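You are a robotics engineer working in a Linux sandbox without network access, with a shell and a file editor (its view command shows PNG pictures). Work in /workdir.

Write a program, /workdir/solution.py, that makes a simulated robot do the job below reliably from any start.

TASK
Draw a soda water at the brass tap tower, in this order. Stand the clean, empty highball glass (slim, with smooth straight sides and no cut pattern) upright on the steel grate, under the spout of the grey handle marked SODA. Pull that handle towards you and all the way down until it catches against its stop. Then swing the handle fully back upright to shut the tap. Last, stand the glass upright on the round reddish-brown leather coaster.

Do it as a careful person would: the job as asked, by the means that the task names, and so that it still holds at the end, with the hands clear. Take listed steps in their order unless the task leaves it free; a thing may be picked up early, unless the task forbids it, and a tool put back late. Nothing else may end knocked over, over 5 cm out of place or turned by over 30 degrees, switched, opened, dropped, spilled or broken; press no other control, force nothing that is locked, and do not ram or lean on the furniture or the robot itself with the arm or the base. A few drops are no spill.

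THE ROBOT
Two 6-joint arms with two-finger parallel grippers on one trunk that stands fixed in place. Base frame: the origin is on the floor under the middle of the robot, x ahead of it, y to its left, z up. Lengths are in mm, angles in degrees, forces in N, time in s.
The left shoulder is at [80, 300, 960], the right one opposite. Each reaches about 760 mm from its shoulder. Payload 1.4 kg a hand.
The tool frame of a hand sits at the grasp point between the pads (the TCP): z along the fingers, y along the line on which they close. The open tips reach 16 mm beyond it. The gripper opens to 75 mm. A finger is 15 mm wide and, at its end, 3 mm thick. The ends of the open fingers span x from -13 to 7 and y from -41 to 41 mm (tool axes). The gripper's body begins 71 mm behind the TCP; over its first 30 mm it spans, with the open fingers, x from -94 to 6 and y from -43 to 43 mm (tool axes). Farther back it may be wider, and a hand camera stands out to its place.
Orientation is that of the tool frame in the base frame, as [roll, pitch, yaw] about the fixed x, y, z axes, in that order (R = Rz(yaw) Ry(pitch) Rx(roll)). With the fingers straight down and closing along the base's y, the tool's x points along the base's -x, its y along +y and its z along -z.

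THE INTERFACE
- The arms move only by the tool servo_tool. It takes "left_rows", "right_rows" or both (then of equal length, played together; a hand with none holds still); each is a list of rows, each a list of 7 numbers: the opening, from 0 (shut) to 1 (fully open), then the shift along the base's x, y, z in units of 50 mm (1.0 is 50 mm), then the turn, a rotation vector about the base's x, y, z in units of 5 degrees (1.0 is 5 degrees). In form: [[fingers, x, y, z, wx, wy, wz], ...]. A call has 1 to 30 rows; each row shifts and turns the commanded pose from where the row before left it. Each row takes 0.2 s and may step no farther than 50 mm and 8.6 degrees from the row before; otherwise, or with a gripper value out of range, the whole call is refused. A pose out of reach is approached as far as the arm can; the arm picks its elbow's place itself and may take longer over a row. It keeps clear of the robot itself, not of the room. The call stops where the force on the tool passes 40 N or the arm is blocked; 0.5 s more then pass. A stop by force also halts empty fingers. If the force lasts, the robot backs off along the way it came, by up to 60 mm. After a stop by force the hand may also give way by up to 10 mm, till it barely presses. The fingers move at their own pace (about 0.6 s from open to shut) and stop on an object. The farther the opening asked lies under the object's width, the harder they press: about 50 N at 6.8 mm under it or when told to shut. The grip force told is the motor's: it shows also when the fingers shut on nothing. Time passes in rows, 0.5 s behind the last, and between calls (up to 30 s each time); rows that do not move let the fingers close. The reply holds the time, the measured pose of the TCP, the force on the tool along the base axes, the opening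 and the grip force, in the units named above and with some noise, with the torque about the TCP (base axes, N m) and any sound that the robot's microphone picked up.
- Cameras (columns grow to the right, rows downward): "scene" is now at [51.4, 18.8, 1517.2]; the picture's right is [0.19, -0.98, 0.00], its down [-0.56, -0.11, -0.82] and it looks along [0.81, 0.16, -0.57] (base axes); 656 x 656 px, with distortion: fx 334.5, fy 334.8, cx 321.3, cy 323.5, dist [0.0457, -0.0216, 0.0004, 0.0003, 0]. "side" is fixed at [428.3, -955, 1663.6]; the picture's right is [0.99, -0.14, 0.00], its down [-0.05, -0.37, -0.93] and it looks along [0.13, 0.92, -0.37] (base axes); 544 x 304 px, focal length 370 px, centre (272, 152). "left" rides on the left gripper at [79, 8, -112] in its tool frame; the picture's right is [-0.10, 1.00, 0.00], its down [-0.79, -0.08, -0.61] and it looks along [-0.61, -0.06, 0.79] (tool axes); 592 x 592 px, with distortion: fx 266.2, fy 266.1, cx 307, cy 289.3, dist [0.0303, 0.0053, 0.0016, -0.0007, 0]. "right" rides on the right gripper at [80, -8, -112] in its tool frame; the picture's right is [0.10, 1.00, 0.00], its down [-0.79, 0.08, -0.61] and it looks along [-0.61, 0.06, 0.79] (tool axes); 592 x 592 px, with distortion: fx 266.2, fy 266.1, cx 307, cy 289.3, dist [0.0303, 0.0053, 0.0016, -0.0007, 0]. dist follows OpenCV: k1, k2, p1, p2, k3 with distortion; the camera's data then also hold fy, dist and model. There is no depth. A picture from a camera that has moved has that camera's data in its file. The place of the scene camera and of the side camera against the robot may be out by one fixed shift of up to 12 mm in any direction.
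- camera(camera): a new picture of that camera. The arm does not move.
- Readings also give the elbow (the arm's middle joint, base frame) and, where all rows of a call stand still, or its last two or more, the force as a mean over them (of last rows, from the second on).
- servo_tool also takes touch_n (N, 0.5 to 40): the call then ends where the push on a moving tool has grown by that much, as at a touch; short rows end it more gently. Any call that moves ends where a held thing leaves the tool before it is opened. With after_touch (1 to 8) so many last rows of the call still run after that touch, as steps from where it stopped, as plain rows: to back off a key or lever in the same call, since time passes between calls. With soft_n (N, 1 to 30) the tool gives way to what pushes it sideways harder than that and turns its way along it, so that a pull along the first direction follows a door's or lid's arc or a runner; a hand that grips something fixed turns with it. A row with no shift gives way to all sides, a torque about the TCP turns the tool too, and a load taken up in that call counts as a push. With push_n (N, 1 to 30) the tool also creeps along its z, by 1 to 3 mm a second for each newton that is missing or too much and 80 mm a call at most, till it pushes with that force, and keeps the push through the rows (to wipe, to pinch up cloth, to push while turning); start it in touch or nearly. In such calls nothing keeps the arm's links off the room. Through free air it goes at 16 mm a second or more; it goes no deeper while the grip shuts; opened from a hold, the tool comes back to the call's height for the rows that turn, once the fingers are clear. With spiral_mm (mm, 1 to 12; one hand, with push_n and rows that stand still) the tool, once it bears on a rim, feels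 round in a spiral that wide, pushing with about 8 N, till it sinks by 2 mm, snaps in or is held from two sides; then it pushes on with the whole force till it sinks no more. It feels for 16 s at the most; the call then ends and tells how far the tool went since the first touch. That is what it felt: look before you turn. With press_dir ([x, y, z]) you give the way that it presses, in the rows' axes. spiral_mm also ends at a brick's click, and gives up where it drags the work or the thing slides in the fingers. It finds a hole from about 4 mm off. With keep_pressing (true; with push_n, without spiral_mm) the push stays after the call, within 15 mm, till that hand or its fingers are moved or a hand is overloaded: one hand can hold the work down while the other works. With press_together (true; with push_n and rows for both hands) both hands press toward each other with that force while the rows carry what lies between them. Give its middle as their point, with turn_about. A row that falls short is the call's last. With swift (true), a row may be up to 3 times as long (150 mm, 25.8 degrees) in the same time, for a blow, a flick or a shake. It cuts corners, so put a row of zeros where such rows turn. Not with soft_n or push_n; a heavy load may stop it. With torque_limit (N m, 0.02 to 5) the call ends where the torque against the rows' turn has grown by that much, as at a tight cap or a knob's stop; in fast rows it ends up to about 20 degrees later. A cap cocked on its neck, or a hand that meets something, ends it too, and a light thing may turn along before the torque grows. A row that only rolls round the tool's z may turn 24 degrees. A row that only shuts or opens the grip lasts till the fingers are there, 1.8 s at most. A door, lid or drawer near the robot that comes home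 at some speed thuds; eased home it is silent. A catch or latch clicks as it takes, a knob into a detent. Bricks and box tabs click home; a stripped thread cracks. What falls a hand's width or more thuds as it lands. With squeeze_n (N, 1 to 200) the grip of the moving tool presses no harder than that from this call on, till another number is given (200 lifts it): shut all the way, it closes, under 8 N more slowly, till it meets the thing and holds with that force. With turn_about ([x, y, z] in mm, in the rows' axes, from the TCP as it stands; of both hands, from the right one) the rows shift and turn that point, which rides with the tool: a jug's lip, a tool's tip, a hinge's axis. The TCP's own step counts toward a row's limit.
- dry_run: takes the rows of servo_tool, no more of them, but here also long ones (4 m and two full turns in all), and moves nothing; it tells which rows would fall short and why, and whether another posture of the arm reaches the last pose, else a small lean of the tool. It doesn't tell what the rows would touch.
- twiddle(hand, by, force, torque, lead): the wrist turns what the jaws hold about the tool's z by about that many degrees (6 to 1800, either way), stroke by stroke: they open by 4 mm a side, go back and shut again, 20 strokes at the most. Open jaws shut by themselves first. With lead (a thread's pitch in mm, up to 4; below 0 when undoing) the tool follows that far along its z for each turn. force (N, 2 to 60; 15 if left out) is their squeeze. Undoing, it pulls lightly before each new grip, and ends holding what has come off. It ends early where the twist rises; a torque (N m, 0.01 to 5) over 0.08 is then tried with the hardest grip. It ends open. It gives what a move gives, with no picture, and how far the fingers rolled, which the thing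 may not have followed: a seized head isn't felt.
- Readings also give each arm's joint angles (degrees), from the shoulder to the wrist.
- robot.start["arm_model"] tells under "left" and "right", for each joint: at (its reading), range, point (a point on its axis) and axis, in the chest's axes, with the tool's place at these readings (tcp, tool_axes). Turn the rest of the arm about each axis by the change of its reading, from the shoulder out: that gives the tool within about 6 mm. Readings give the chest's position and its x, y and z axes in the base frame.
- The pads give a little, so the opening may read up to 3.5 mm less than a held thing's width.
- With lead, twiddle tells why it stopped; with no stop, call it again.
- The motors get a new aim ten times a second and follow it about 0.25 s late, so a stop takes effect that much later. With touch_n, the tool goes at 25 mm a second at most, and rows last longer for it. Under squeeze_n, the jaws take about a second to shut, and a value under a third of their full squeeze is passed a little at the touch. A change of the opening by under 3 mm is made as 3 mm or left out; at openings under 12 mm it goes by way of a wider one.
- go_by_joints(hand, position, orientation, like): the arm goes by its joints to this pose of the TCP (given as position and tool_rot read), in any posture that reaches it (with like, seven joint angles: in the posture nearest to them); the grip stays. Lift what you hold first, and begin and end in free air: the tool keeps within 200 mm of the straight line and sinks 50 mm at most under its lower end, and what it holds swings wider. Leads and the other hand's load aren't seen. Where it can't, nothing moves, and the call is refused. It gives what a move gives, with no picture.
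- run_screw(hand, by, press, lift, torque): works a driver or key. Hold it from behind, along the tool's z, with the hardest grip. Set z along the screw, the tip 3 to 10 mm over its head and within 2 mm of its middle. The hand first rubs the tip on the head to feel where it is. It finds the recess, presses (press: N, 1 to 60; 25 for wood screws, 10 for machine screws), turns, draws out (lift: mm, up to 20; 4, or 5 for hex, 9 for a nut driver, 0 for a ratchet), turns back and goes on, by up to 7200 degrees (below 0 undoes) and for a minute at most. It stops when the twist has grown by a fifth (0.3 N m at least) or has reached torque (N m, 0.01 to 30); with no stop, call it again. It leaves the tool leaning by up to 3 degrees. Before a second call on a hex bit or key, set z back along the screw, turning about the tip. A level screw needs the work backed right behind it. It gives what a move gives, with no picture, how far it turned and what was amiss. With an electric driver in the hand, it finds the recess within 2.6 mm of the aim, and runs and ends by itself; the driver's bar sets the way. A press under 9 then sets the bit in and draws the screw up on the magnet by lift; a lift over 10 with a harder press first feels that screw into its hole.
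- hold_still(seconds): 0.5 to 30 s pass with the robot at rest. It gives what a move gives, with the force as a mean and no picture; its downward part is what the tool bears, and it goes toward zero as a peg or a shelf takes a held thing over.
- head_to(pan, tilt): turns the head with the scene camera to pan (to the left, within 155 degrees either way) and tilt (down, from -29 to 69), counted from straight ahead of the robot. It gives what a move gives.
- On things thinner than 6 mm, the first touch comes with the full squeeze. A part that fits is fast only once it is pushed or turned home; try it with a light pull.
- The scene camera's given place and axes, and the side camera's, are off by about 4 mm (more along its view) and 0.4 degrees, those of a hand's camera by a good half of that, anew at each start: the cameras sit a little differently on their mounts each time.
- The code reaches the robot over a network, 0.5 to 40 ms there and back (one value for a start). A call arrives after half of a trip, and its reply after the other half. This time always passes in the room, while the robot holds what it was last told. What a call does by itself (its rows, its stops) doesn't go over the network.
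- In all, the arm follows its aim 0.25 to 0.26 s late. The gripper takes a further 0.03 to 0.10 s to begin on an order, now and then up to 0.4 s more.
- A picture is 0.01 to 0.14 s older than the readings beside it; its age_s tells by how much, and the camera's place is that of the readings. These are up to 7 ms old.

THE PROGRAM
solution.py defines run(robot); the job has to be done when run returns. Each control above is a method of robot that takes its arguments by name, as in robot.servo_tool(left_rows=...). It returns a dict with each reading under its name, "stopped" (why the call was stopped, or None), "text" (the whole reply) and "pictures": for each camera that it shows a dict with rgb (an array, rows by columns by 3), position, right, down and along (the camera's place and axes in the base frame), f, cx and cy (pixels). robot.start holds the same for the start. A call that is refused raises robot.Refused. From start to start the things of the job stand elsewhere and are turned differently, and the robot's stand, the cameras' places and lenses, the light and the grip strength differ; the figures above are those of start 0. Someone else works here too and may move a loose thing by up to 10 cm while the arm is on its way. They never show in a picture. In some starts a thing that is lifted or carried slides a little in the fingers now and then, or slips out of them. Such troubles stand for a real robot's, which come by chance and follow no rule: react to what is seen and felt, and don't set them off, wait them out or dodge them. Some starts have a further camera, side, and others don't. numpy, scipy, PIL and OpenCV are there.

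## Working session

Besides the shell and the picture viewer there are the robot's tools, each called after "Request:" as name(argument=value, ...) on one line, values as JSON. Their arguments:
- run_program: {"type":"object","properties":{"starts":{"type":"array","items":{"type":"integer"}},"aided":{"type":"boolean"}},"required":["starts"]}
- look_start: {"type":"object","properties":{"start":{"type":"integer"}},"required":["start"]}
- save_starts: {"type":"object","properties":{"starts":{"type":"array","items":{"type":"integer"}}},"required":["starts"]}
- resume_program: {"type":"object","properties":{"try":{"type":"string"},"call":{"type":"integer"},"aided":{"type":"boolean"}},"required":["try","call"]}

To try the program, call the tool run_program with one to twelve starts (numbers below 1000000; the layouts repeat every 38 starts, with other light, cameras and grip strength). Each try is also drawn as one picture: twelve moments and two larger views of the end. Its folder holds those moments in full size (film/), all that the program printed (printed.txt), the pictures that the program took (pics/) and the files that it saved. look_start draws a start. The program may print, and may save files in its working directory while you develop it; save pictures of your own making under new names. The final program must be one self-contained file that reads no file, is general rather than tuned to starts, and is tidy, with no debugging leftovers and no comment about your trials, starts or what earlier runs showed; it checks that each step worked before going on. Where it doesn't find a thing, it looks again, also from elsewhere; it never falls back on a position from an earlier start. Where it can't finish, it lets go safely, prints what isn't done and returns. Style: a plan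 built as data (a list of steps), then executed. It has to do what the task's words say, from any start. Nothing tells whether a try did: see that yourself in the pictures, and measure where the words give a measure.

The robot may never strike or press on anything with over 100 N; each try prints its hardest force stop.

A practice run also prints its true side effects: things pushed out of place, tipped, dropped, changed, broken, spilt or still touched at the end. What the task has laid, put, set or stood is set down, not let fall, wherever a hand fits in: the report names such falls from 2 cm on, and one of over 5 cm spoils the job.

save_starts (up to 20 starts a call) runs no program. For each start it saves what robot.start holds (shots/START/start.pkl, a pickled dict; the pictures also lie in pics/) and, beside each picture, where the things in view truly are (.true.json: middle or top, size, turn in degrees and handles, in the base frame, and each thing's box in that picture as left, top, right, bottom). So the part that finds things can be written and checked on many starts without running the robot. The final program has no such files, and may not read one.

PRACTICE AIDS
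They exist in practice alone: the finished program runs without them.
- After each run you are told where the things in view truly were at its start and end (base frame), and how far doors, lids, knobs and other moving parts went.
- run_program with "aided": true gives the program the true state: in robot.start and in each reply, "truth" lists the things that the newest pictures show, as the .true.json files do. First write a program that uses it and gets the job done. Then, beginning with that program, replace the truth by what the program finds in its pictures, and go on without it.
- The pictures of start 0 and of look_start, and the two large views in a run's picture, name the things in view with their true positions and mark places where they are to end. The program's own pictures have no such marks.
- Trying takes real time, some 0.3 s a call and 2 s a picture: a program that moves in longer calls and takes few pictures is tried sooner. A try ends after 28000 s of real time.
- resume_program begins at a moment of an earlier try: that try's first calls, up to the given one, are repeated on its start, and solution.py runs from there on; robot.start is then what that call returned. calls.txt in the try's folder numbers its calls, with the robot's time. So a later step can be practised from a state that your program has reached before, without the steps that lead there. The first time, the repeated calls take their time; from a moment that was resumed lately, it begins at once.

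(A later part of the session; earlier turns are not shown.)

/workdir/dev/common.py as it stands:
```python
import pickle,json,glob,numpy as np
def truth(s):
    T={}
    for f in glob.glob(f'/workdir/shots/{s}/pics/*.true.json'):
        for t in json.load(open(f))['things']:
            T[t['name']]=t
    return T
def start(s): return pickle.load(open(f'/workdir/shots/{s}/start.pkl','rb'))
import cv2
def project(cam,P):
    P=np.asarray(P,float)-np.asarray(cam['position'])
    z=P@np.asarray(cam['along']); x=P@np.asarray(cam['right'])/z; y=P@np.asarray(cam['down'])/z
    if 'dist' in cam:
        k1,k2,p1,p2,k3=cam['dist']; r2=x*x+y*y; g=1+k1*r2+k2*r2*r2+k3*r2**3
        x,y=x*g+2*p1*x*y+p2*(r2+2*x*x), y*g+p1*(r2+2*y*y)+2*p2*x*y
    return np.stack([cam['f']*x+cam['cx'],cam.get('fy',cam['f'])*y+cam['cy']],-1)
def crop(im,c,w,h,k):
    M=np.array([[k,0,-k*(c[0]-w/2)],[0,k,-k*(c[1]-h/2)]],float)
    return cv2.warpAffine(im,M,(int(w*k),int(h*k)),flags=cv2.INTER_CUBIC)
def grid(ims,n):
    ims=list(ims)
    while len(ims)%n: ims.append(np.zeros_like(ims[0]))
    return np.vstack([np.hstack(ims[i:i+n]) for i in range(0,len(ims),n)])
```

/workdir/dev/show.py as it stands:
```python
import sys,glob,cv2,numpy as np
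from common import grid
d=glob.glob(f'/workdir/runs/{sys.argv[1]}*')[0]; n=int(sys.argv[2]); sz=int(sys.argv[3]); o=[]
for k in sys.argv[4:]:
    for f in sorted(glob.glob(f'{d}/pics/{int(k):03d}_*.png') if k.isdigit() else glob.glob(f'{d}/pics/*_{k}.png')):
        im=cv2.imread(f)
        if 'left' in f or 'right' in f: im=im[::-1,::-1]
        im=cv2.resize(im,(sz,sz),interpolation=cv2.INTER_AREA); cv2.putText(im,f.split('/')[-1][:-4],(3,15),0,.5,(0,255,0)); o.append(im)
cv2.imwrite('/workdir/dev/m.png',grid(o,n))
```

View /workdir/dev/m.png

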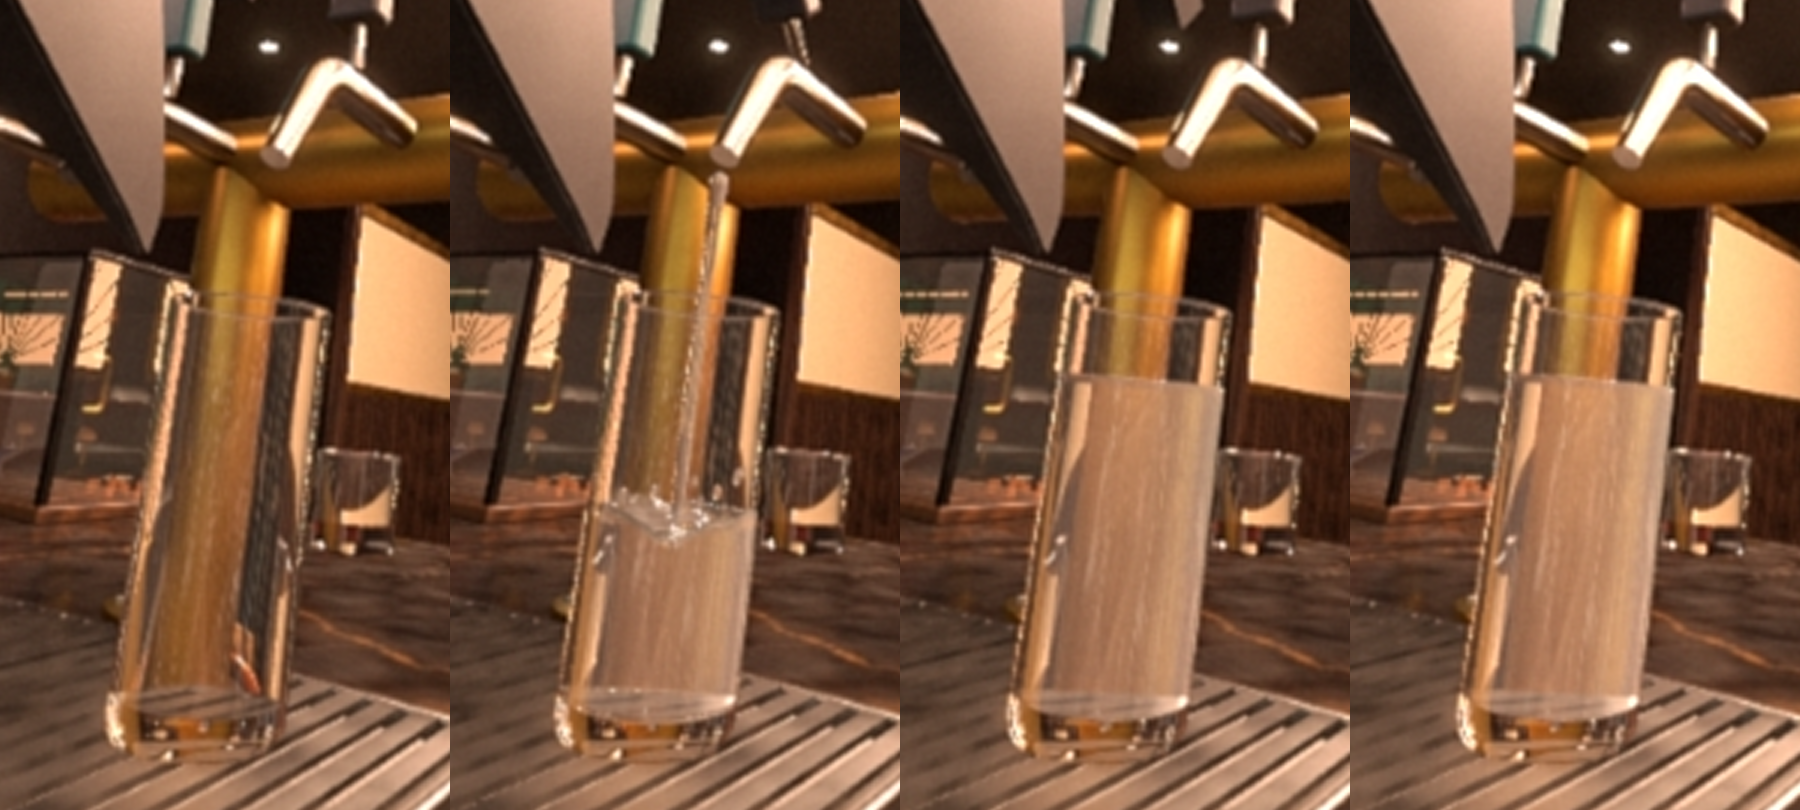

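```bash
cd /workdir
cd dev; python3 -c "
from common import *
from scipy.optimize import least_squares
import itertools
D=[]
for s in range(38):
    d=start(s)
    for c in ('scene','side'):
        for t in json.load(open(f'../shots/{s}/pics/000_{c}.true.json'))['things']:
            if t['name'] in('soda tap','tonic tap') and 'box' in t: 
                cam={k:v for k,v in d['pictures'][c].items() if k!='rgb'}; D.append((s,c,cam,np.array(t['centre']),np.array(t['box'])))
    print(s,d['pictures']['side']['position'],end='; ')
C=np.array(list(itertools.product((-1,1),repeat=3)))
def f(x):
    o=[]
    for s,c,cam,p,b in D:
        q=project(cam,p+C*x); o+=list((q.max(0)-q.min(0))-(b[2:]-b[:2]))
    return o
r=least_squares(f,[10,16,60],loss='soft_l1'); print(r.x,np.std(r.fun))
for s,c,cam,p,b in D[:24]:
    q=project(cam,p+C*r.x); print(s,c,(np.r_[q.min(0),q.max(0)]-b).round(1))
"
python3 show.py 004 2 900 16 20 29 24; ls ../runs/004_start1/pics/*left.png
```

```text
0 [ 428.3 -955.  1663.6]; 1 [1240.5 -657.6 1449.7]; 2 [ 1174.3 -1063.4  1665.3]; 3 [1468.  -855.5 1646. ]; 4 [ 228.2 -945.1 1571.2]; 5 [ 331.  -987.4 1532.4]; 6 [1298.9 -569.5 1507.6]; 7 [  561.9 -1008.   1445.6]; 8 [1148.8 -676.9 1484.6]; 9 [ 994.3 -788.7 1604.7]; 10 [1309.6 -412.7 1564.3]; 11 [  803.3 -1256.   1686.7]; 12 [ 920.9 -878.8 1483.9]; 13 [ 150.5 -907.4 1628.2]; 14 [1199.  -725.9 1598.9]; 15 [1139.  -692.2 1527.8]; 16 [1286.6 -452.  1412.5]; 17 [ 841.1 -905.3 1453.6]; 18 [1231.9 -551.9 1447.7]; 19 [1412.4 -857.9 1679.6]; 20 [ 939.5 -899.8 1404.1]; 21 [ 586.7 -962.7 1543. ]; 22 [1182.9 -677.4 1415.5]; 23 [ 772.2 -883.9 1631.1]; 24 [1317.3 -420.  1464. ]; 25 [ 174.  -898.3 1619.3]; 26 [ 985.7 -866.8 1522.4]; 27 [ 333.  -917.8 1635. ]; 28 [1553.6 -831.  1526.6]; 29 [ 237.9 -952.6 1553.9]; 30 [ 463.8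 -970.8 1558.3]; 31 [  523.8 -1002.   1464.7]; 32 [ 919.6 -876.6 1564.4]; 33 [1089.3 -783.7 1509.9]; 34 [  510.7 -1014.7  1471.8]; 35 [1310.9 -425.4 1490.3]; 36 [ -73.9 -757.1 1650.9]; 37 [ 956.1 -851.9 1655.6]; [ 7.95697031 12.23240975 64.73220907] 1.2878575150299858
0 scene [-1.8 -6.7 -1.5 -7. ]
0 scene [-2.8 -6.4 -1.3 -6.2]
0 side [ 2.7 -5.3  0.7 -5.8]
0 side [ 1.6 -4.8  0.8 -5.4]
1 scene [-1.3 -1.4 -2.2 -3.4]
1 scene [-1.  -1.8 -0.4 -2.8]
1 side [ 3.1 -3.7  2.7 -4.5]
1 side [ 3.2 -3.   2.6 -4.6]
2 scene [-2.5 -5.2 -4.  -6.2]
2 scene [-4.1 -5.4 -2.4 -5.2]
2 side [-0.3 -5.4 -0.8 -5.9]
2 side [-0.7 -4.7 -0.6 -6. ]
3 scene [-5.9 -7.4 -5.1 -5.8]
3 scene [-9.7 -7.4 -4.9 -6.4]
3 side [ 4.2 -4.1  3.7 -5.4]
3 side [ 3.5 -4.5  4.1 -4.7]
4 scene [-1.2 -9.6 -1.4 -9.4]
4 scene [ -2.7 -10.2  -0.6  -9.8]
4 side [ 1.9 -3.5  2.1 -4.6]
4 side [ 2.8 -3.5  1.9 -4. ]
5 scene [ 0.2 -5.7 -1.  -6.2]
5 scene [-2.  -6.1 -0.1 -5.9]
5 side [-0.3 -5.2 -1.1 -5.4]
5 side [-0.1 -4.5 -0.9 -5.6]
../runs/004_start1/pics/000_left.png
../runs/004_start1/pics/016_left.png
../runs/004_start1/pics/020_left.png
../runs/004_start1/pics/024_left.png
../runs/004_start1/pics/029_left.png
```

View /workdir/dev/m.png

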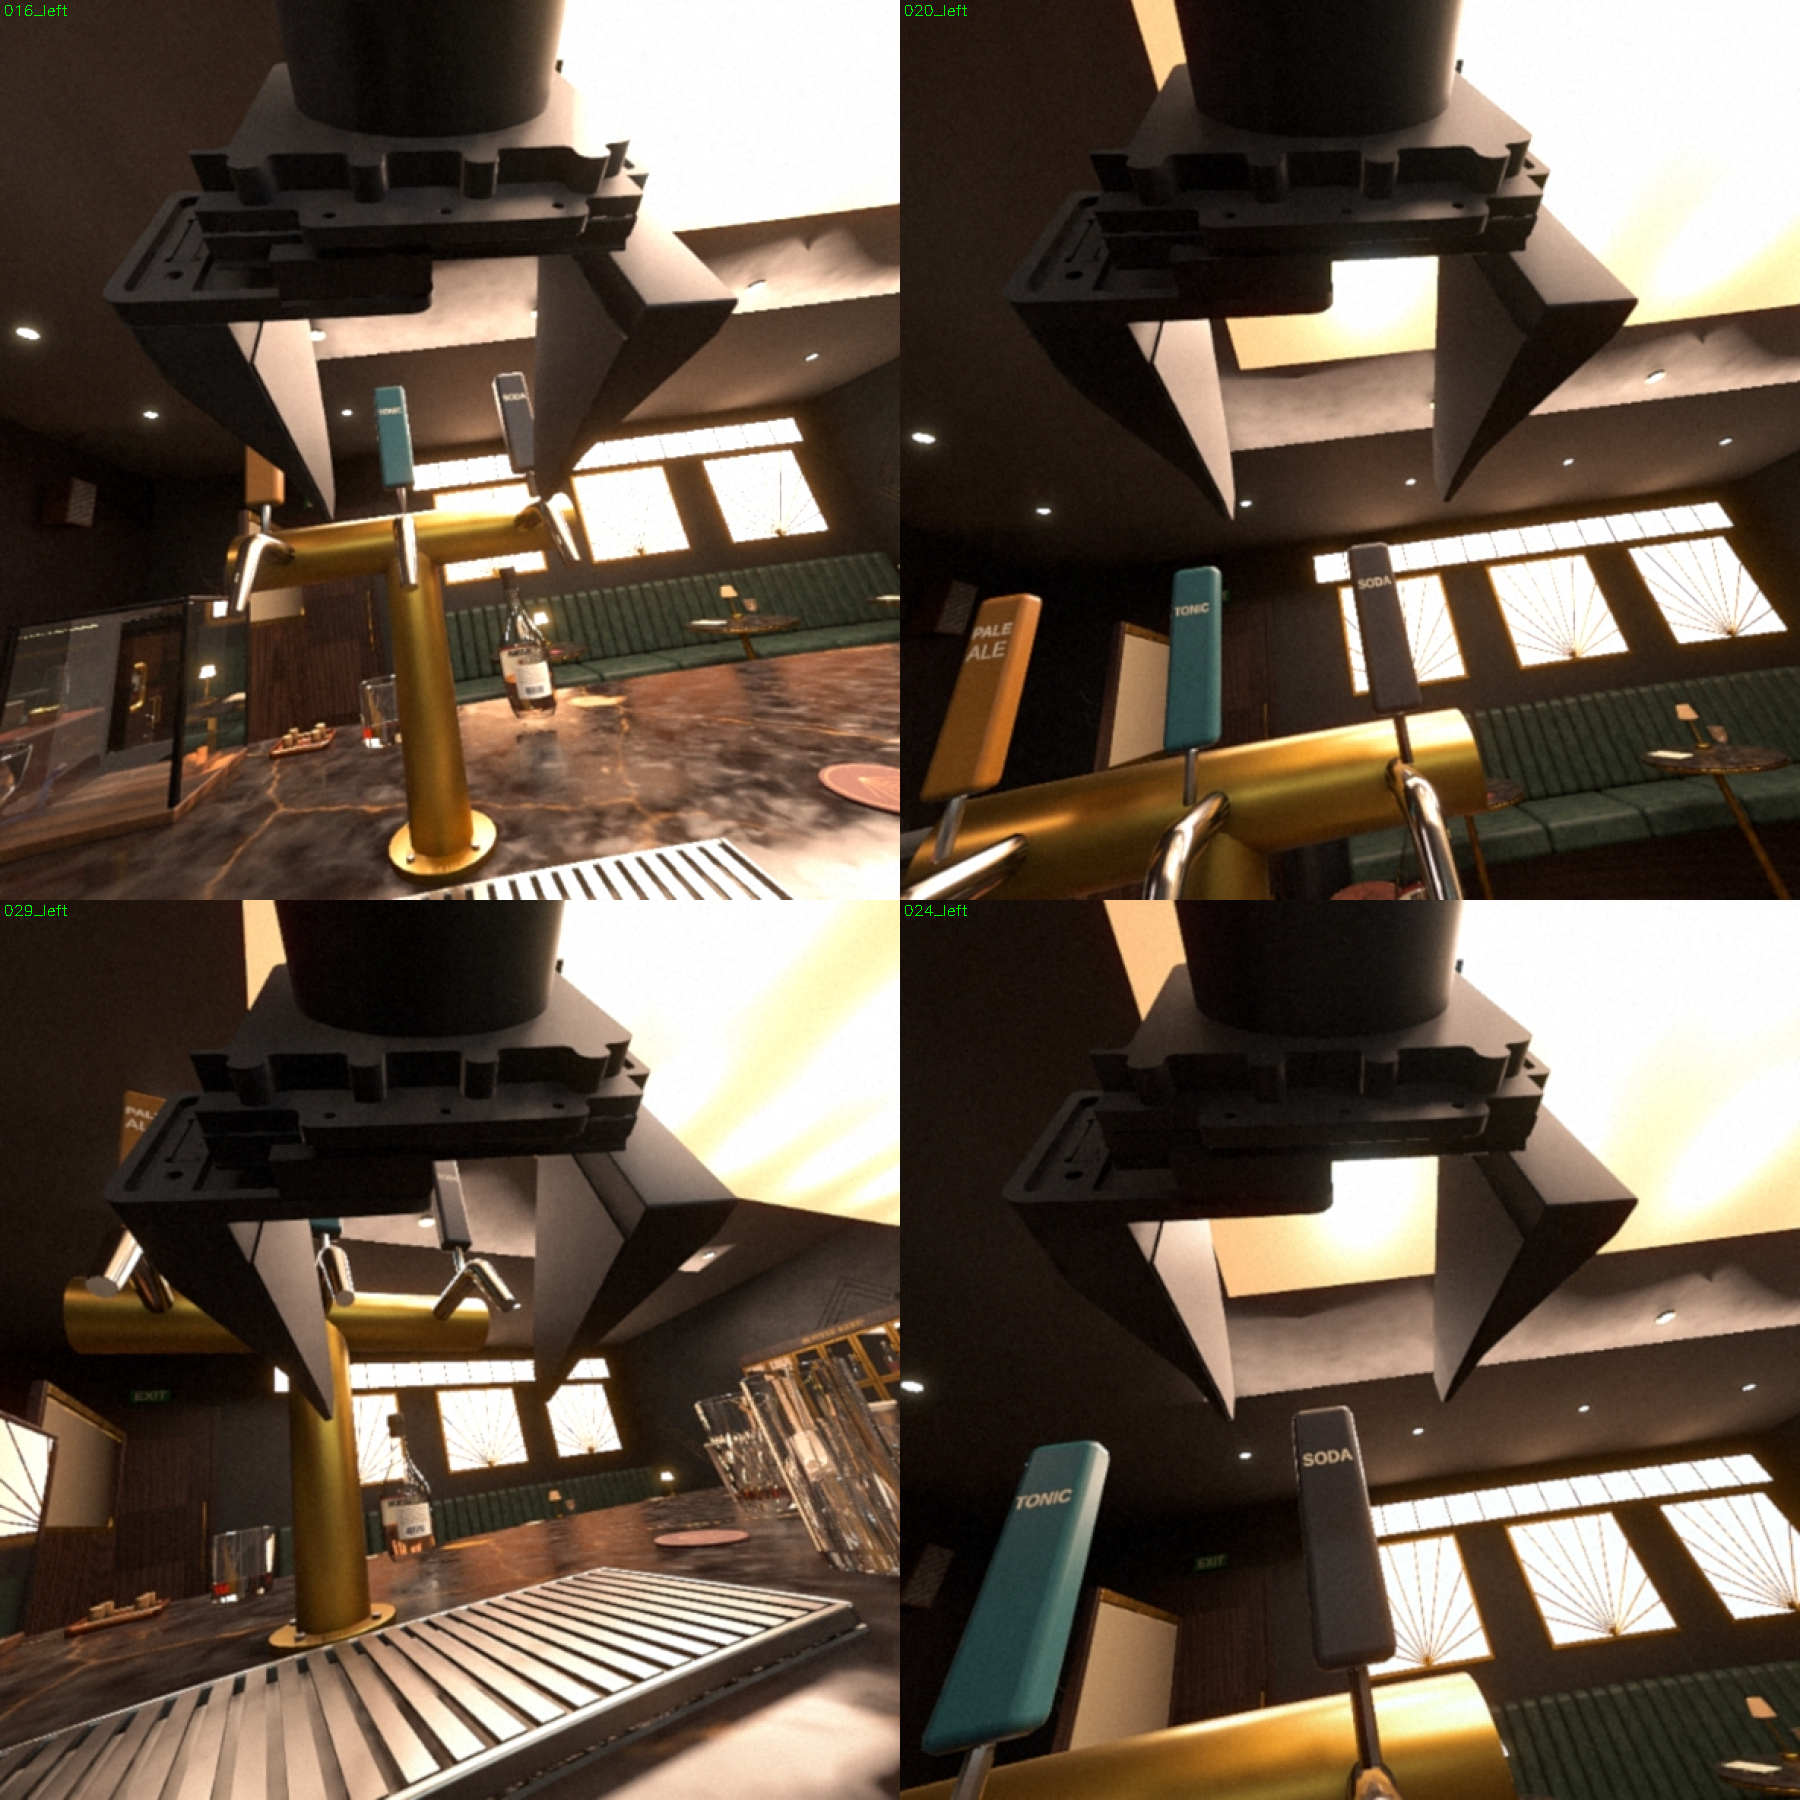

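```bash
cd /workdir/dev; cat > boxcam.py <<'E'
from common import *
from scipy.optimize import least_squares
from scipy.spatial.transform import Rotation as Rot
import itertools
C=np.array(list(itertools.product((-1,1),repeat=3)))
def moved(cam,x):
    c=dict(cam); R=Rot.from_rotvec(x[3:6],degrees=True).as_matrix(); c['position']=cam['position']+x[:3]
    for k in('right','down','along'): c[k]=R@cam[k]
    return c
def fit(s,c):
    cam=start(s)['pictures'][c]; obs=[]
    for t in json.load(open(f'../shots/{s}/pics/000_{c}.true.json'))['things']:
        if 'box' not in t: continue
        b=np.array(t['box'],float); h,w=cam['rgb'].shape[:2]
        if b.min()<2 or b[2]>w-2 or b[3]>h-2: continue
        a=np.linspace(0,6.283,24)
        if t['name'].endswith(' tap'): P=t['centre']+C*[8,14,64]
        elif t['name'] in('coaster','highball glass','water glass','used shot glass','used rocks glass'):
            P=np.array([[t['centre'][0]+t['size'][0]/2*np.cos(u),t['centre'][1]+t['size'][0]/2*np.sin(u),z] for u in a for z in t['foot_top_z']])
        elif 'switch' in t['name']: P=t['centre']+C*10
        else: continue
        obs.append((P,b))
    def f(x):
        k=moved(cam,x); o=[]
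        for P,b in obs:
            q=project(k,P); o+=list(((q.min(0)+q.max(0))-(b[:2]+b[2:]))/2/.6)
        return np.r_[o,x[:3]/10,x[3:]/.4]
    r=least_squares(f,np.zeros(6)); return r.x,r.fun,moved(cam,r.x)
def ray(cam,uv):
    K=np.array([[cam['f'],0,cam['cx']],[0,cam.get('fy',cam['f']),cam['cy']],[0,0,1]])
    x,y=cv2.undistortPoints(np.array([[uv]],float),K,np.array(cam.get('dist',np.zeros(5)),float)).ravel()
    return cam['along']+x*cam['right']+y*cam['down']
def hit(cam,uv,ax,v):
    d=ray(cam,uv); return cam['position']+d*(v-cam['position'][ax])/d[ax]
if __name__=='__main__':
    np.set_printoptions(precision=1,suppress=True)
    for c in('scene','side'):
        X=np.array([fit(s,c)[0] for s in range(38)]); print(c,X.mean(0),X.std(0))
    x,fun,cam=fit(30,'scene'); print(x,fun)
    c0=project(start(30)['pictures']['scene'],[560,200,1180]); O=np.array([580,120,0])
    for n,p,ax,v in [('tray far right',(808,745),2,962),('tray near right',(797,984),2,962),('tray far left',(140,757),2,962),('flange l',(440,683),2,954),('flange r',(583,665),2,954),('spout tip',(621,556),0,510),('handle top',(596,128),0,580),('handle bottom',(616,343),0,571)]:
        print(n,hit(cam,c0-150+np.array(p)/3.3,ax,v)-O)
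    x,fun,cam=fit(30,'side'); c0=project(start(30)['pictures']['side'],[500,200,1180])
    for n,p,ax,v in [('tip',(1515,538),1,120),('bend',(1557,460),1,120),('root',(1690,457),1,120),('bar end',(1750,483),1,60),('bar end r',(1794,483),1,60),('col l',(1660,600),1,250),('col r',(1732,600),1,250),('edge',(1260,820),2,950)]:
        print(n,hit(cam,c0-100+(np.array(p)-[990,0])/4.95,ax,v)-O)
E
python3 boxcam.py
```

```text
scene [-0.2 -4.5 14.8  0.6  0.4  0.1] [5.1 6.1 4.6 0.4 0.3 0.4]
side [  4.2 -13.    5.2   0.6   0.    0.1] [ 9.1  6.7 10.1  0.6  0.2  0.3]
[ 8.  -9.4 23.2  0.3  1.   0.2] [ 1.   2.2 -1.6 -2.1  2.2  0.4  0.3 -0.8 -0.1 -0.8 -0.3  1.5  0.8  0.5
 -2.  -0.1  0.8 -0.9  2.3  0.8  2.4  0.5]
tray far right [ 17.4 -83.5 962. ]
tray near right [-151.4  -85.5  962. ]
tray far left [ 15.9 360.1 962. ]
flange l [ 88.2 188.2 954. ]
flange r [104.7  88.2 954. ]
spout tip [ -70.    -2.6 1193.9]
handle top [   0.    -3.  1388.7]
handle bottom [  -9.     0.2 1282.1]
tip [ -65.     0.  1181.7]
bend [ -35.4    0.  1239.4]
root [  58.9    0.  1240.1]
bar end [  90.4  -60.  1238.9]
bar end r [ 120.3  -60.  1238.4]
col l [  59.6  130.  1081. ]
col r [ 118.5  130.  1079.8]
edge [-260.    18.6  950. ]
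```

```bash
cd /workdir/dev; cat > vis.py <<'E'
import copy, itertools
import cv2
import numpy as np
from scipy.ndimage import map_coordinates
from scipy.spatial.transform import Rotation

X, Y, Z = np.eye(3)
SIGNS = np.array(list(itertools.product((-1, 1), repeat=3)))
DIRECTIONS = 12

def unit(v):
    return v / np.linalg.norm(v, axis=-1, keepdims=True)

def turn(degrees):
    return Rotation.from_rotvec(degrees, degrees=True).as_matrix()

def circle(centre, axis, radius, count=32):
    u = unit(np.cross(axis, X if abs(axis[0]) < 0.9 else Y))
    a = np.linspace(0, 2 * np.pi, count, endpoint=False)[:, None]
    return centre + radius * (np.cos(a) * u + np.sin(a) * np.cross(axis, u))

class Rod:
    def __init__(self, a, b, radius):
        self.a, self.b, self.radius = np.array(a, float), np.array(b, float), radius
        self.axis, self.half = unit(self.b - self.a), np.linalg.norm(self.b - self.a) / 2
    def corners(self):
        return np.vstack([circle(end, self.axis, self.radius) for end in (self.a, self.b)])
    def distance(self, points):
        offset = points - (self.a + self.b) / 2
        along = offset @ self.axis
        out = np.stack([np.linalg.norm(offset - along[..., None] * self.axis, axis=-1) - self.radius, np.abs(along) - self.half], -1)
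        return np.linalg.norm(np.maximum(out, 0), axis=-1) + np.minimum(out.max(-1), 0)

class Block:
    def __init__(self, centre, half, rounding=0.0, axes=np.eye(3)):
        self.centre, self.core, self.rounding, self.axes = np.array(centre, float), np.array(half, float) - rounding, rounding, axes
    def corners(self):
        bulge = unit(np.array(list(itertools.product((0, 1), repeat=3)))[1:]) * self.rounding
        return self.centre + (SIGNS[:, None] * (self.core + bulge)).reshape(-1, 3) @ self.axes.T
    def distance(self, points):
        out = np.abs((points - self.centre) @ self.axes) - self.core
        return np.linalg.norm(np.maximum(out, 0), axis=-1) + np.minimum(out.max(-1), 0) - self.rounding

def edge_maps(rgb, across=1.0, along=2.2):
    image = np.log(rgb.astype(np.float32) + 30)
    v, u = np.mgrid[-5:6, -5:6]
    energy = []
    for angle in np.arange(DIRECTIONS) * np.pi / DIRECTIONS:
        t, n = (u * np.cos(angle) + v * np.sin(angle)) / along, (v * np.cos(angle) - u * np.sin(angle)) / across
        bell = np.exp(-(t * t + n * n) / 2)
        total = 0
        for kernel in (n * bell, (n * n - (n * n * bell).sum() / bell.sum()) * bell):
            total += cv2.filter2D(image, -1, kernel / np.linalg.norm(kernel)) ** 2
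        energy.append(np.sqrt(cv2.transform(total, np.ones((1, 3)))))
    energy = np.array(energy)
    around = cv2.GaussianBlur(energy.mean(0), (0, 0), 2.5)
    return np.maximum(energy - around, 0) / (energy + around + np.median(around))

class View:
    def __init__(self, picture):
        self.rgb = picture["rgb"]
        self.origin = np.array(picture["position"], float)
        self.axes = np.array([picture["right"], picture["down"], picture["along"]], float).T
        self.focal = np.array([picture["f"], picture.get("fy", picture["f"])])
        self.centre = np.array([picture["cx"], picture["cy"]])
        self.dist = picture.get("dist", np.zeros(5))
        self.edges = edge_maps(self.rgb)
    def moved(self, error, about=None):
        about = self.origin if about is None else about
        view, R = copy.copy(self), turn(error[3:6])
        view.origin, view.axes = about + R @ (self.origin - about) + error[:3], R @ self.axes
        return view
    def flat(self, points):
        local = (points - self.origin) @ self.axes
        return local[..., :2] / np.maximum(local[..., 2:], 1.0)
    def project(self, points):
        x, y = np.moveaxis(np.clip(self.flat(points), -1.5, 1.5), -1, 0)
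        k1, k2, p1, p2, k3 = self.dist
        r2 = x * x + y * y
        gain = 1 + r2 * (k1 + r2 * (k2 + r2 * k3))
        return np.stack([x * gain + 2 * p1 * x * y + p2 * (r2 + 2 * x * x),
                         y * gain + 2 * p2 * x * y + p1 * (r2 + 2 * y * y)], -1) * self.focal + self.centre
    def shows(self, points):
        pixels = self.project(points)
        return ((pixels > 4) & (pixels < np.array(self.rgb.shape[1::-1]) - 5) & (np.abs(self.flat(points)) < 1.4)).all(-1)
    def trace(self, points, tangents):
        pixels = self.project(points)
        step = self.project(points + tangents) - pixels
        return pixels, np.arctan2(step[..., 1], step[..., 0])
    def silhouette(self, solid):
        corners = solid.corners()
        rays = unit(corners - self.origin)
        ahead = unit(rays.mean(0))
        u = unit(np.cross(ahead, Z))
        flat = rays @ np.array([u, np.cross(ahead, u)]).T / np.maximum(rays @ ahead, 0.01)[:, None]
        return corners[cv2.convexHull(flat.astype(np.float32) * 1000, returnPoints=False).ravel()]

def along_loop(loop, spacing):
    closed = np.vstack([loop, loop[:1]])
    steps = np.diff(closed, axis=0)
    run = np.r_[0, np.cumsum(np.linalg.norm(steps, axis=1))]
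    at = np.arange(spacing / 2, run[-1], spacing)
    index = np.searchsorted(run, at) - 1
    tangents = unit(steps[index])
    return closed[index] + tangents * (at - run[index])[:, None], tangents

def lookup(maps, pixels, angles):
    layer = np.rint(angles * DIRECTIONS / np.pi).astype(int) % DIRECTIONS
    u = np.clip(np.rint(pixels[..., 0]).astype(int), 0, maps.shape[2] - 1)
    v = np.clip(np.rint(pixels[..., 1]).astype(int), 0, maps.shape[1] - 1)
    return maps[layer, v, u]
E
cat > t_glass.py <<'E'
from common import *
from vis import *
import boxcam,time
def glass_scores(view,feet,R=31,H=145):
    toward=unit((view.origin-feet)*[1,1,0])[:,None]; side=np.cross(Z,toward); f=feet[:,None]
    def arc(a,z):
        a=np.radians(a)[:,None]; return f+R*(np.cos(a)*toward+np.sin(a)*side)+z*Z, np.cos(a)*side-np.sin(a)*toward
    parts=[arc(np.arange(-85,90,10),H),arc(np.arange(95,270,10),H),arc(np.arange(-75,80,10),2)]
    parts+=[(f+k*R*side+np.linspace(6,H-6,20)[:,None]*Z,Z) for k in(-1,1)]
    S=np.array([lookup(view.edges,*view.trace(p,t)).mean(1) for p,t in parts])
    return np.exp(np.log(S+.05).mean(0))-.05,S
np.set_printoptions(precision=2,suppress=True)
for s in range(38):
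    T=truth(s); t0=time.time(); v=View(boxcam.fit(s,'scene')[2]); t1=time.time(); p=np.array(T['soda tap']['pivot']); g=np.array(T['highball glass']['centre'])
    feet=np.array([[p[0]+x,p[1]+y,950] for x in range(-240,220,3) for y in range(-430,60,3)])
    sc,S=glass_scores(v,feet); i=sc.argmax(); far=np.linalg.norm((feet-g)[:,:2],axis=1)>25; j=np.where(far,sc,0).argmax()
    print(s,(feet[i]-g)[:2],round(sc[i],2),S[:,i],'2nd',round(sc[j],2),(feet[j]-g)[:2],(feet[j]-p)[:2],round(t1-t0,1),round(time.time()-t1,1))
E
python3 t_glass.py
```

```text
0 [14.  4.] 0.27 [0.13 0.18 0.24 0.46 0.47] 2nd 0.19 [-52.  -8.] [  12. -139.] 0.4 0.6
1 [8. 0.] 0.27 [0.23 0.33 0.46 0.29 0.14] 2nd 0.13 [ 14. -27.] [ -93. -253.] 0.3 0.5
2 [ 8. -1.] 0.32 [0.34 0.42 0.42 0.35 0.14] 2nd 0.17 [-22.  62.] [-141. -127.] 0.3 0.5
3 [9. 0.] 0.29 [0.25 0.34 0.41 0.25 0.24] 2nd 0.14 [ 39. 231.] [-111.   11.] 0.3 0.6
4 [17. -1.] 0.25 [0.12 0.17 0.33 0.3  0.43] 2nd 0.17 [26.  2.] [ 114. -133.] 0.3 0.5
5 [16.  4.] 0.3 [0.19 0.18 0.3  0.51 0.46] 2nd 0.19 [25.  4.] [ 69. -97.] 0.3 0.5
6 [9. 1.] 0.22 [0.17 0.26 0.43 0.24 0.1 ] 2nd 0.18 [63. 49.] [ -18. -226.] 0.3 0.5
7 [14.  1.] 0.35 [0.36 0.24 0.35 0.42 0.42] 2nd 0.18 [-169.   70.] [-144.  -61.] 0.3 0.5
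8 [11.  3.] 0.43 [0.38 0.46 0.5  0.41 0.38] 2nd 0.16 [-52. 123.] [-117.  -31.] 0.4 0.5
9 [7. 2.] 0.32 [0.27 0.2  0.42 0.37 0.38] 2nd 0.19 [25. -1.] [ -69. -184.] 0.3 0.5
10 [ 9. -2.] 0.24 [0.16 0.33 0.41 0.3  0.11] 2nd 0.16 [-24. 229.] [-114.    5.] 0.3 0.5
11 [ 2. -4.] 0.24 [0.23 0.25 0.35 0.17 0.23] 2nd 0.15 [-13. 170.] [-147.  -52.] 0.3 0.5
12 [14.  1.] 0.32 [0.3  0.19 0.34 0.39 0.45] 2nd 0.19 [26.  1.] [ 105. -181.] 0.3 0.5
13 [ 9. 12.] 0.32 [0.29 0.28 0.4  0.38 0.28] 2nd 0.16 [-147.  126.] [-144.  -43.] 0.4 0.5
14 [9. 0.] 0.31 [0.44 0.45 0.39 0.26 0.13] 2nd 0.15 [87. 51.] [ -33. -205.] 0.3 0.5
15 [9. 2.] 0.38 [0.4  0.46 0.39 0.27 0.39] 2nd 0.14 [-27.   5.] [-135. -214.] 0.3 0.5
16 [12.  1.] 0.4 [0.4  0.37 0.49 0.39 0.38] 2nd 0.18 [66. -8.] [  51. -226.] 0.3 0.5
17 [6. 2.] 0.26 [0.3  0.18 0.2  0.34 0.29] 2nd 0.18 [-39.  44.] [-177. -127.] 0.3 0.5
18 [5. 5.] 0.31 [0.19 0.26 0.39 0.33 0.41] 2nd 0.15 [-28. -34.] [-180. -160.] 0.5 0.5
19 [5. 1.] 0.22 [0.26 0.29 0.26 0.09 0.28] 2nd 0.19 [ 26. 103.] [-117.  -58.] 0.3 0.5
20 [6. 3.] 0.21 [0.31 0.17 0.19 0.21 0.21] 2nd 0.18 [ 27. 171.] [-117.  -64.] 0.3 0.5
21 [ 7. -1.] 0.26 [0.17 0.34 0.25 0.36 0.21] 2nd 0.15 [ 37. 185.] [-117.  -58.] 0.3 0.5
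22 [9. 1.] 0.38 [0.38 0.43 0.48 0.34 0.31] 2nd 0.13 [-54.  55.] [-168. -181.] 0.3 0.5
23 [13.  2.] 0.36 [0.33 0.24 0.39 0.4  0.46] 2nd 0.19 [64.  5.] [ 120. -136.] 0.3 0.6
24 [6. 0.] 0.23 [0.14 0.25 0.28 0.2  0.32] 2nd 0.15 [ 60. 138.] [-114.    8.] 0.3 0.4
25 [9. 6.] 0.23 [0.12 0.19 0.36 0.24 0.29] 2nd 0.13 [-87.  30.] [-135.  -97.] 0.3 0.5
26 [7. 1.] 0.24 [0.17 0.29 0.32 0.24 0.19] 2nd 0.17 [ 85. 100.] [ -75. -121.] 0.3 0.5
27 [10.  3.] 0.36 [0.35 0.39 0.46 0.37 0.28] 2nd 0.2 [-101.  159.] [-117.  -64.] 0.3 0.5
28 [2. 3.] 0.26 [0.2  0.18 0.35 0.26 0.35] 2nd 0.14 [ 47. 171.] [-120.  -61.] 0.3 0.5
29 [12.  4.] 0.34 [0.3  0.3  0.42 0.33 0.36] 2nd 0.14 [-51.  -2.] [ -48. -142.] 0.3 0.8
30 [11.  3.] 0.44 [0.46 0.42 0.5  0.44 0.38] 2nd 0.16 [-34.   6.] [  -3. -157.] 0.3 0.5
31 [15.  0.] 0.33 [0.3  0.19 0.39 0.37 0.45] 2nd 0.17 [-243.  -57.] [-201. -256.] 0.3 0.6
32 [6. 3.] 0.21 [0.15 0.16 0.34 0.19 0.25] 2nd 0.2 [-63.  78.] [-180. -115.] 0.4 0.5
33 [ 8. -2.] 0.21 [0.15 0.25 0.34 0.19 0.19] 2nd 0.16 [-19. 205.] [-114.  -61.] 0.3 0.5
34 [7. 3.] 0.25 [0.23 0.1  0.16 0.47 0.46] 2nd 0.18 [-53.  -3.] [ 30. -97.] 0.3 0.5
35 [14.  4.] 0.34 [0.3  0.21 0.4  0.39 0.43] 2nd 0.19 [23. 10.] [  36. -118.] 0.3 0.6
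36 [1. 2.] 0.26 [0.14 0.18 0.39 0.25 0.49] 2nd 0.2 [-5. 71.] [-141.  -58.] 0.3 0.6
37 [5. 0.] 0.22 [0.12 0.23 0.32 0.31 0.2 ] 2nd 0.15 [83. 45.] [ -54. -199.] 0.4 0.7
```

```bash
cd /workdir/dev; cat > shapefit.py <<'E'
from common import *
from vis import *
import boxcam,time,sys
np.set_printoptions(precision=1,suppress=True,linewidth=200)
P0=dict(hx=10,hy=16,hz0=1275,hz1=1390,hr=5,bx=90,bz=1235,br=30,by0=-60,by1=320,cx=90,cy=130,cr=29,fr=50,fh=5,tx0=-152,tx1=17,ty0=-87,ty1=350,tz=962,gr=31.5,gr2=31.5,gh=145,kr=47,ex=-260,sx=-68,sz=1182,sbx=-37,sbz=1235,sr=8)
class Cloud:
    def __init__(s,p): s.p=p
    def corners(s): return s.p
def model(p,T):
    O=np.array(T['soda tap']['pivot'])*[1,1,0]; g=np.array(T['highball glass']['centre'])*[1,1,0]+950*Z; c=np.array(T['coaster']['centre'])
    m={f'h{i}':Block(O+[0,130*i,(p['hz0']+p['hz1'])/2],[p['hx'],p['hy'],(p['hz1']-p['hz0'])/2],p['hr']) for i in range(3)}
    m['bar']=Rod(O+[p['bx'],p['by0'],p['bz']],O+[p['bx'],p['by1'],p['bz']],p['br'])
    m['col']=Rod(O+[p['cx'],p['cy'],950],O+[p['cx'],p['cy'],p['bz']],p['cr'])
    m['fl']=Rod(O+[p['cx'],p['cy'],950],O+[p['cx'],p['cy'],950+p['fh']],p['fr'])
    m['tray']=Block(O+[(p['tx0']+p['tx1'])/2,(p['ty0']+p['ty1'])/2,p['tz']],[(p['tx1']-p['tx0'])/2,(p['ty1']-p['ty0'])/2,.01])
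    m['glass']=Cloud(np.vstack([circle(g+Z,Z,p['gr']),circle(g+p['gh']*Z,Z,p['gr2'])]))
    m['coaster']=Rod(c-2*Z,c+2*Z,p['kr'])
    for i in range(3): m[f's{i}']=Rod(O+[p['sx'],130*i,p['sz']],O+[p['sbx'],130*i,p['sbz']],p['sr'])
    return m
def seen(v,m,k,pts):
    d=unit(v.origin-pts); ray=pts[:,None]+d[:,None]*np.arange(0,400,5)[:,None]
    ok=v.shows(pts)
    for j,o in m.items():
        if j!=k and hasattr(o,'distance') and j!='tray': ok&=o.distance(ray).min(1)>1
    for o in (Rod([350,300,1030],[350,300,1300],75),Rod([100,300,1223],[350,300,1273],50)):
        ray=pts[:,None]+d[:,None]*np.arange(0,800,15)[:,None]; ok&=o.distance(ray).min(1)>0
    return ok
def match(v,m,R):
    o={}
    for k,s in m.items():
        pts,t=along_loop(v.silhouette(s),7); ok=seen(v,m,k,pts)
        if k[0]=='s': ok&=pts[:,2]<1225
        px,a=v.trace(pts[ok],t[ok]); n=np.c_[-np.sin(a),np.cos(a)]; d=np.arange(-R,R+.01,.5)
        q=px[:,None]+n[:,None]*d[:,None]; L=np.rint(a*12/np.pi).astype(int)%12
        e=map_coordinates(v.edges,[np.broadcast_to(L[:,None],q.shape[:2]),q[...,1],q[...,0]],order=1)
        i=(e*np.exp(-d**2/2/R**2)).argmax(1); w=e**3*(np.abs(d-d[i][:,None])<=1.5); good=e.max(1)>.2
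        o[k]=(px+n*((w*d).sum(1)/(w.sum(1)+1e-9))[:,None])[good]
    return o
def resid(v,m,o):
    r=[]
    for k,q in o.items():
        if not len(q): continue
        l=v.silhouette(m[k]); l2=np.roll(l,-1,0); l=np.vstack([a+(b-a)*np.linspace(0,1,int(np.linalg.norm(b-a)/40)+1,endpoint=False)[:,None] for a,b in zip(l,l2)])
        c=v.project(l).astype(np.float32); r+=[cv2.pointPolygonTest(c,(float(x),float(y)),True) for x,y in q]
    return np.array(r)
def solve(v0,T,p,x,Rs):
    m=model(p,T); sig=np.array([12,12,12,.6,.6,.6]); st=np.array([1,1,1,.1,.1,.1])*.5
    for R in Rs:
        o=match(v0.moved(x),m,R); r=resid(v0.moved(x),m,o)
        J=np.array([(resid(v0.moved(x+e*st),m,o)-r)/(e@st) for e in np.eye(6)]).T; w=1/(1+(r/(R/3))**2)
        x=x-np.linalg.solve(J.T*w@J+np.diag(1/sig**2),J.T*w@r+x/sig**2)
    return x,o,J,w
if __name__=='__main__':
    V=[]
    for s in range(0,38):
        for c in('scene','side'):
            if c=='scene' and s%2: continue
            v=View(start(s)['pictures'][c]); v.edges=v.edges.astype(np.float32); T=truth(s)
            V.append([s,c,v,T,solve(v,T,P0,np.zeros(6),(9,9,7,6,4,3))[0]])
    p=dict(P0); K=list(p)
    for it in range(5):
        H=np.eye(len(K))*.05; g=np.zeros(len(K))
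        for e in V:
            s,c,v,T,x=e; x,o,J,w=solve(v,T,p,x,(3,2.5)); e[4]=x; vv=v.moved(x); r=resid(vv,model(p,T),o)
            B=np.array([(resid(vv,model({**p,k:p[k]+.5},T),o)-r)/.5 for k in K]).T
            A=np.linalg.inv(J.T*w@J+np.diag(1/np.array([12,12,12,.6,.6,.6])**2)); M=B.T*w@J
            H+=B.T*w@B-M@A@M.T; g+=B.T*w@r
        for k,d in zip(K,np.linalg.solve(H,g)): p[k]=round(float(p[k]-d),2)
        print(p,flush=True)
    for c in('scene','side'):
        Xs=np.array([e[4] for e in V if e[1]==c]); print(c,Xs.mean(0),Xs.std(0))
    print(np.array([e[4] for e in V if e[1]=='scene']))
    o=[]
    for s,c,v,T,x in V:
      if s==30:
        v=v.moved(x); c0=v.project(np.array([560,150,1150.])); w=330 if c=='scene' else 200; k=990/w; im=crop(v.rgb[...,::-1].copy(),c0,w,w,k)
        for sol in model(p,T).values():
            for q in v.project(along_loop(v.silhouette(sol),7)[0]): cv2.circle(im,tuple(np.rint((q-c0+w/2)*k).astype(int)),1,(0,255,0),-1)
        o.append(im[:985,:985])
    cv2.imwrite('m.png',np.hstack(o))
E
time python3 shapefit.py
```

```text
{'hx': 10.72, 'hy': 16.1, 'hz0': 1273.69, 'hz1': 1385.48, 'hr': 5.95, 'bx': 90.34, 'bz': 1232.49, 'br': 30.9, 'by0': -58.53, 'by1': 321.22, 'cx': 89.79, 'cy': 131.66, 'cr': 28.69, 'fr': 48.08, 'fh': 9.04, 'tx0': -155.64, 'tx1': 15.29, 'ty0': -88.61, 'ty1': 353.11, 'tz': 961.45, 'gr': 30.39, 'gr2': 32.15, 'gh': 145.79, 'kr': 45.5, 'ex': -260.0, 'sx': -67.09, 'sz': 1180.52, 'sbx': -31.16, 'sbz': 1241.95, 'sr': 5.81}
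{'hx': 10.84, 'hy': 16.12, 'hz0': 1273.06, 'hz1': 1383.66, 'hr': 6.08, 'bx': 90.35, 'bz': 1231.32, 'br': 31.26, 'by0': -57.88, 'by1': 321.7, 'cx': 89.71, 'cy': 132.12, 'cr': 28.62, 'fr': 47.51, 'fh': 9.79, 'tx0': -156.63, 'tx1': 14.58, 'ty0': -89.26, 'ty1': 354.17, 'tz': 961.14, 'gr': 29.96, 'gr2': 32.47, 'gh': 145.84, 'kr': 44.9, 'ex': -260.0, 'sx': -66.49, 'sz': 1178.46, 'sbx': -26.88, 'sbz': 1246.49, 'sr': 4.32}
{'hx': 10.76, 'hy': 16.09, 'hz0': 1272.63, 'hz1': 1382.79, 'hr': 5.88, 'bx': 90.27, 'bz': 1230.71, 'br': 31.39, 'by0': -57.61, 'by1': 321.8, 'cx': 89.64, 'cy': 132.28, 'cr': 28.61, 'fr': 47.23, 'fh': 9.71, 'tx0': -156.97, 'tx1': 14.21, 'ty0': -89.49, 'ty1': 354.61, 'tz': 960.86, 'gr': 29.76, 'gr2': 32.62, 'gh': 145.74, 'kr': 44.62, 'ex': -260.0, 'sx': -65.15, 'sz': 1177.91, 'sbx': -24.4, 'sbz': 1250.04, 'sr': 3.76}
{'hx': 10.74, 'hy': 16.09, 'hz0': 1272.19, 'hz1': 1382.22, 'hr': 5.85, 'bx': 90.15, 'bz': 1230.28, 'br': 31.44, 'by0': -57.47, 'by1': 321.76, 'cx': 89.56, 'cy': 132.28, 'cr': 28.6, 'fr': 47.16, 'fh': 9.52, 'tx0': -157.1, 'tx1': 14.03, 'ty0': -89.62, 'ty1': 354.8, 'tz': 960.64, 'gr': 29.67, 'gr2': 32.68, 'gh': 145.52, 'kr': 44.47, 'ex': -260.0, 'sx': -64.21, 'sz': 1177.48, 'sbx': -22.91, 'sbz': 1253.1, 'sr': 3.51}
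{'hx': 10.74, 'hy': 16.09, 'hz0': 1271.82, 'hz1': 1381.81, 'hr': 5.85, 'bx': 90.09, 'bz': 1229.96, 'br': 31.45, 'by0': -57.43, 'by1': 321.71, 'cx': 89.49, 'cy': 132.24, 'cr': 28.58, 'fr': 47.17, 'fh': 9.37, 'tx0': -157.15, 'tx1': 13.92, 'ty0': -89.71, 'ty1': 354.58, 'tz': 960.51, 'gr': 29.63, 'gr2': 32.69, 'gh': 145.35, 'kr': 44.39, 'ex': -260.0, 'sx': -63.93, 'sz': 1176.64, 'sbx': -21.87, 'sbz': 1255.33, 'sr': 3.45}
scene [ 1.7 -0.3 11.5 -0.1  0.7 -0. ] [3.5 2.7 3.  0.2 0.2 0.2]
side [ 4.6 -2.8  3.3  0.1 -0.   0.1] [4.6 4.6 6.9 0.3 0.2 0.2]
[[ 5.2  3.9 11.9 -0.3  0.8  0.1]
 [ 4.3  2.1 10.4 -0.1  1.   0.4]
 [ 5.6 -0.5 11.7  0.4  0.6  0.1]
 [ 6.1 -1.3 13.1 -0.2  0.7 -0.3]
 [ 3.1 -1.6 12.5 -0.4  0.4 -0.1]
 [-1.5  1.7 11.4  0.   0.5 -0.2]
 [-2.4  0.9 10.7 -0.1  1.1 -0. ]
 [-0.7  5.3  5.5 -0.1  0.4 -0. ]
 [ 3.3 -5.9 11.4  0.2  0.3 -0.1]
 [-4.1 -1.2 14.6 -0.3  0.3  0.3]
 [ 0.9 -4.6 17.3  0.1  0.5 -0.4]
 [-2.2 -2.3  9.  -0.   0.5  0. ]
 [ 4.7 -1.6  6.9 -0.4  0.6  0.2]
 [-1.4  1.5 10.8 -0.3  1.  -0.3]
 [ 8.5 -1.8  7.9 -0.1  0.8 -0.2]
 [ 0.3 -3.6 14.  -0.3  0.5 -0.1]
 [-2.7  2.2 13.6  0.1  0.6 -0.1]
 [ 3.8  0.5  8.4 -0.   0.8  0.1]
 [ 0.7  0.1 16.6 -0.2  1.   0.3]]
real	3m37.187s
user	3m26.739s
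sys	0m1.327s
```

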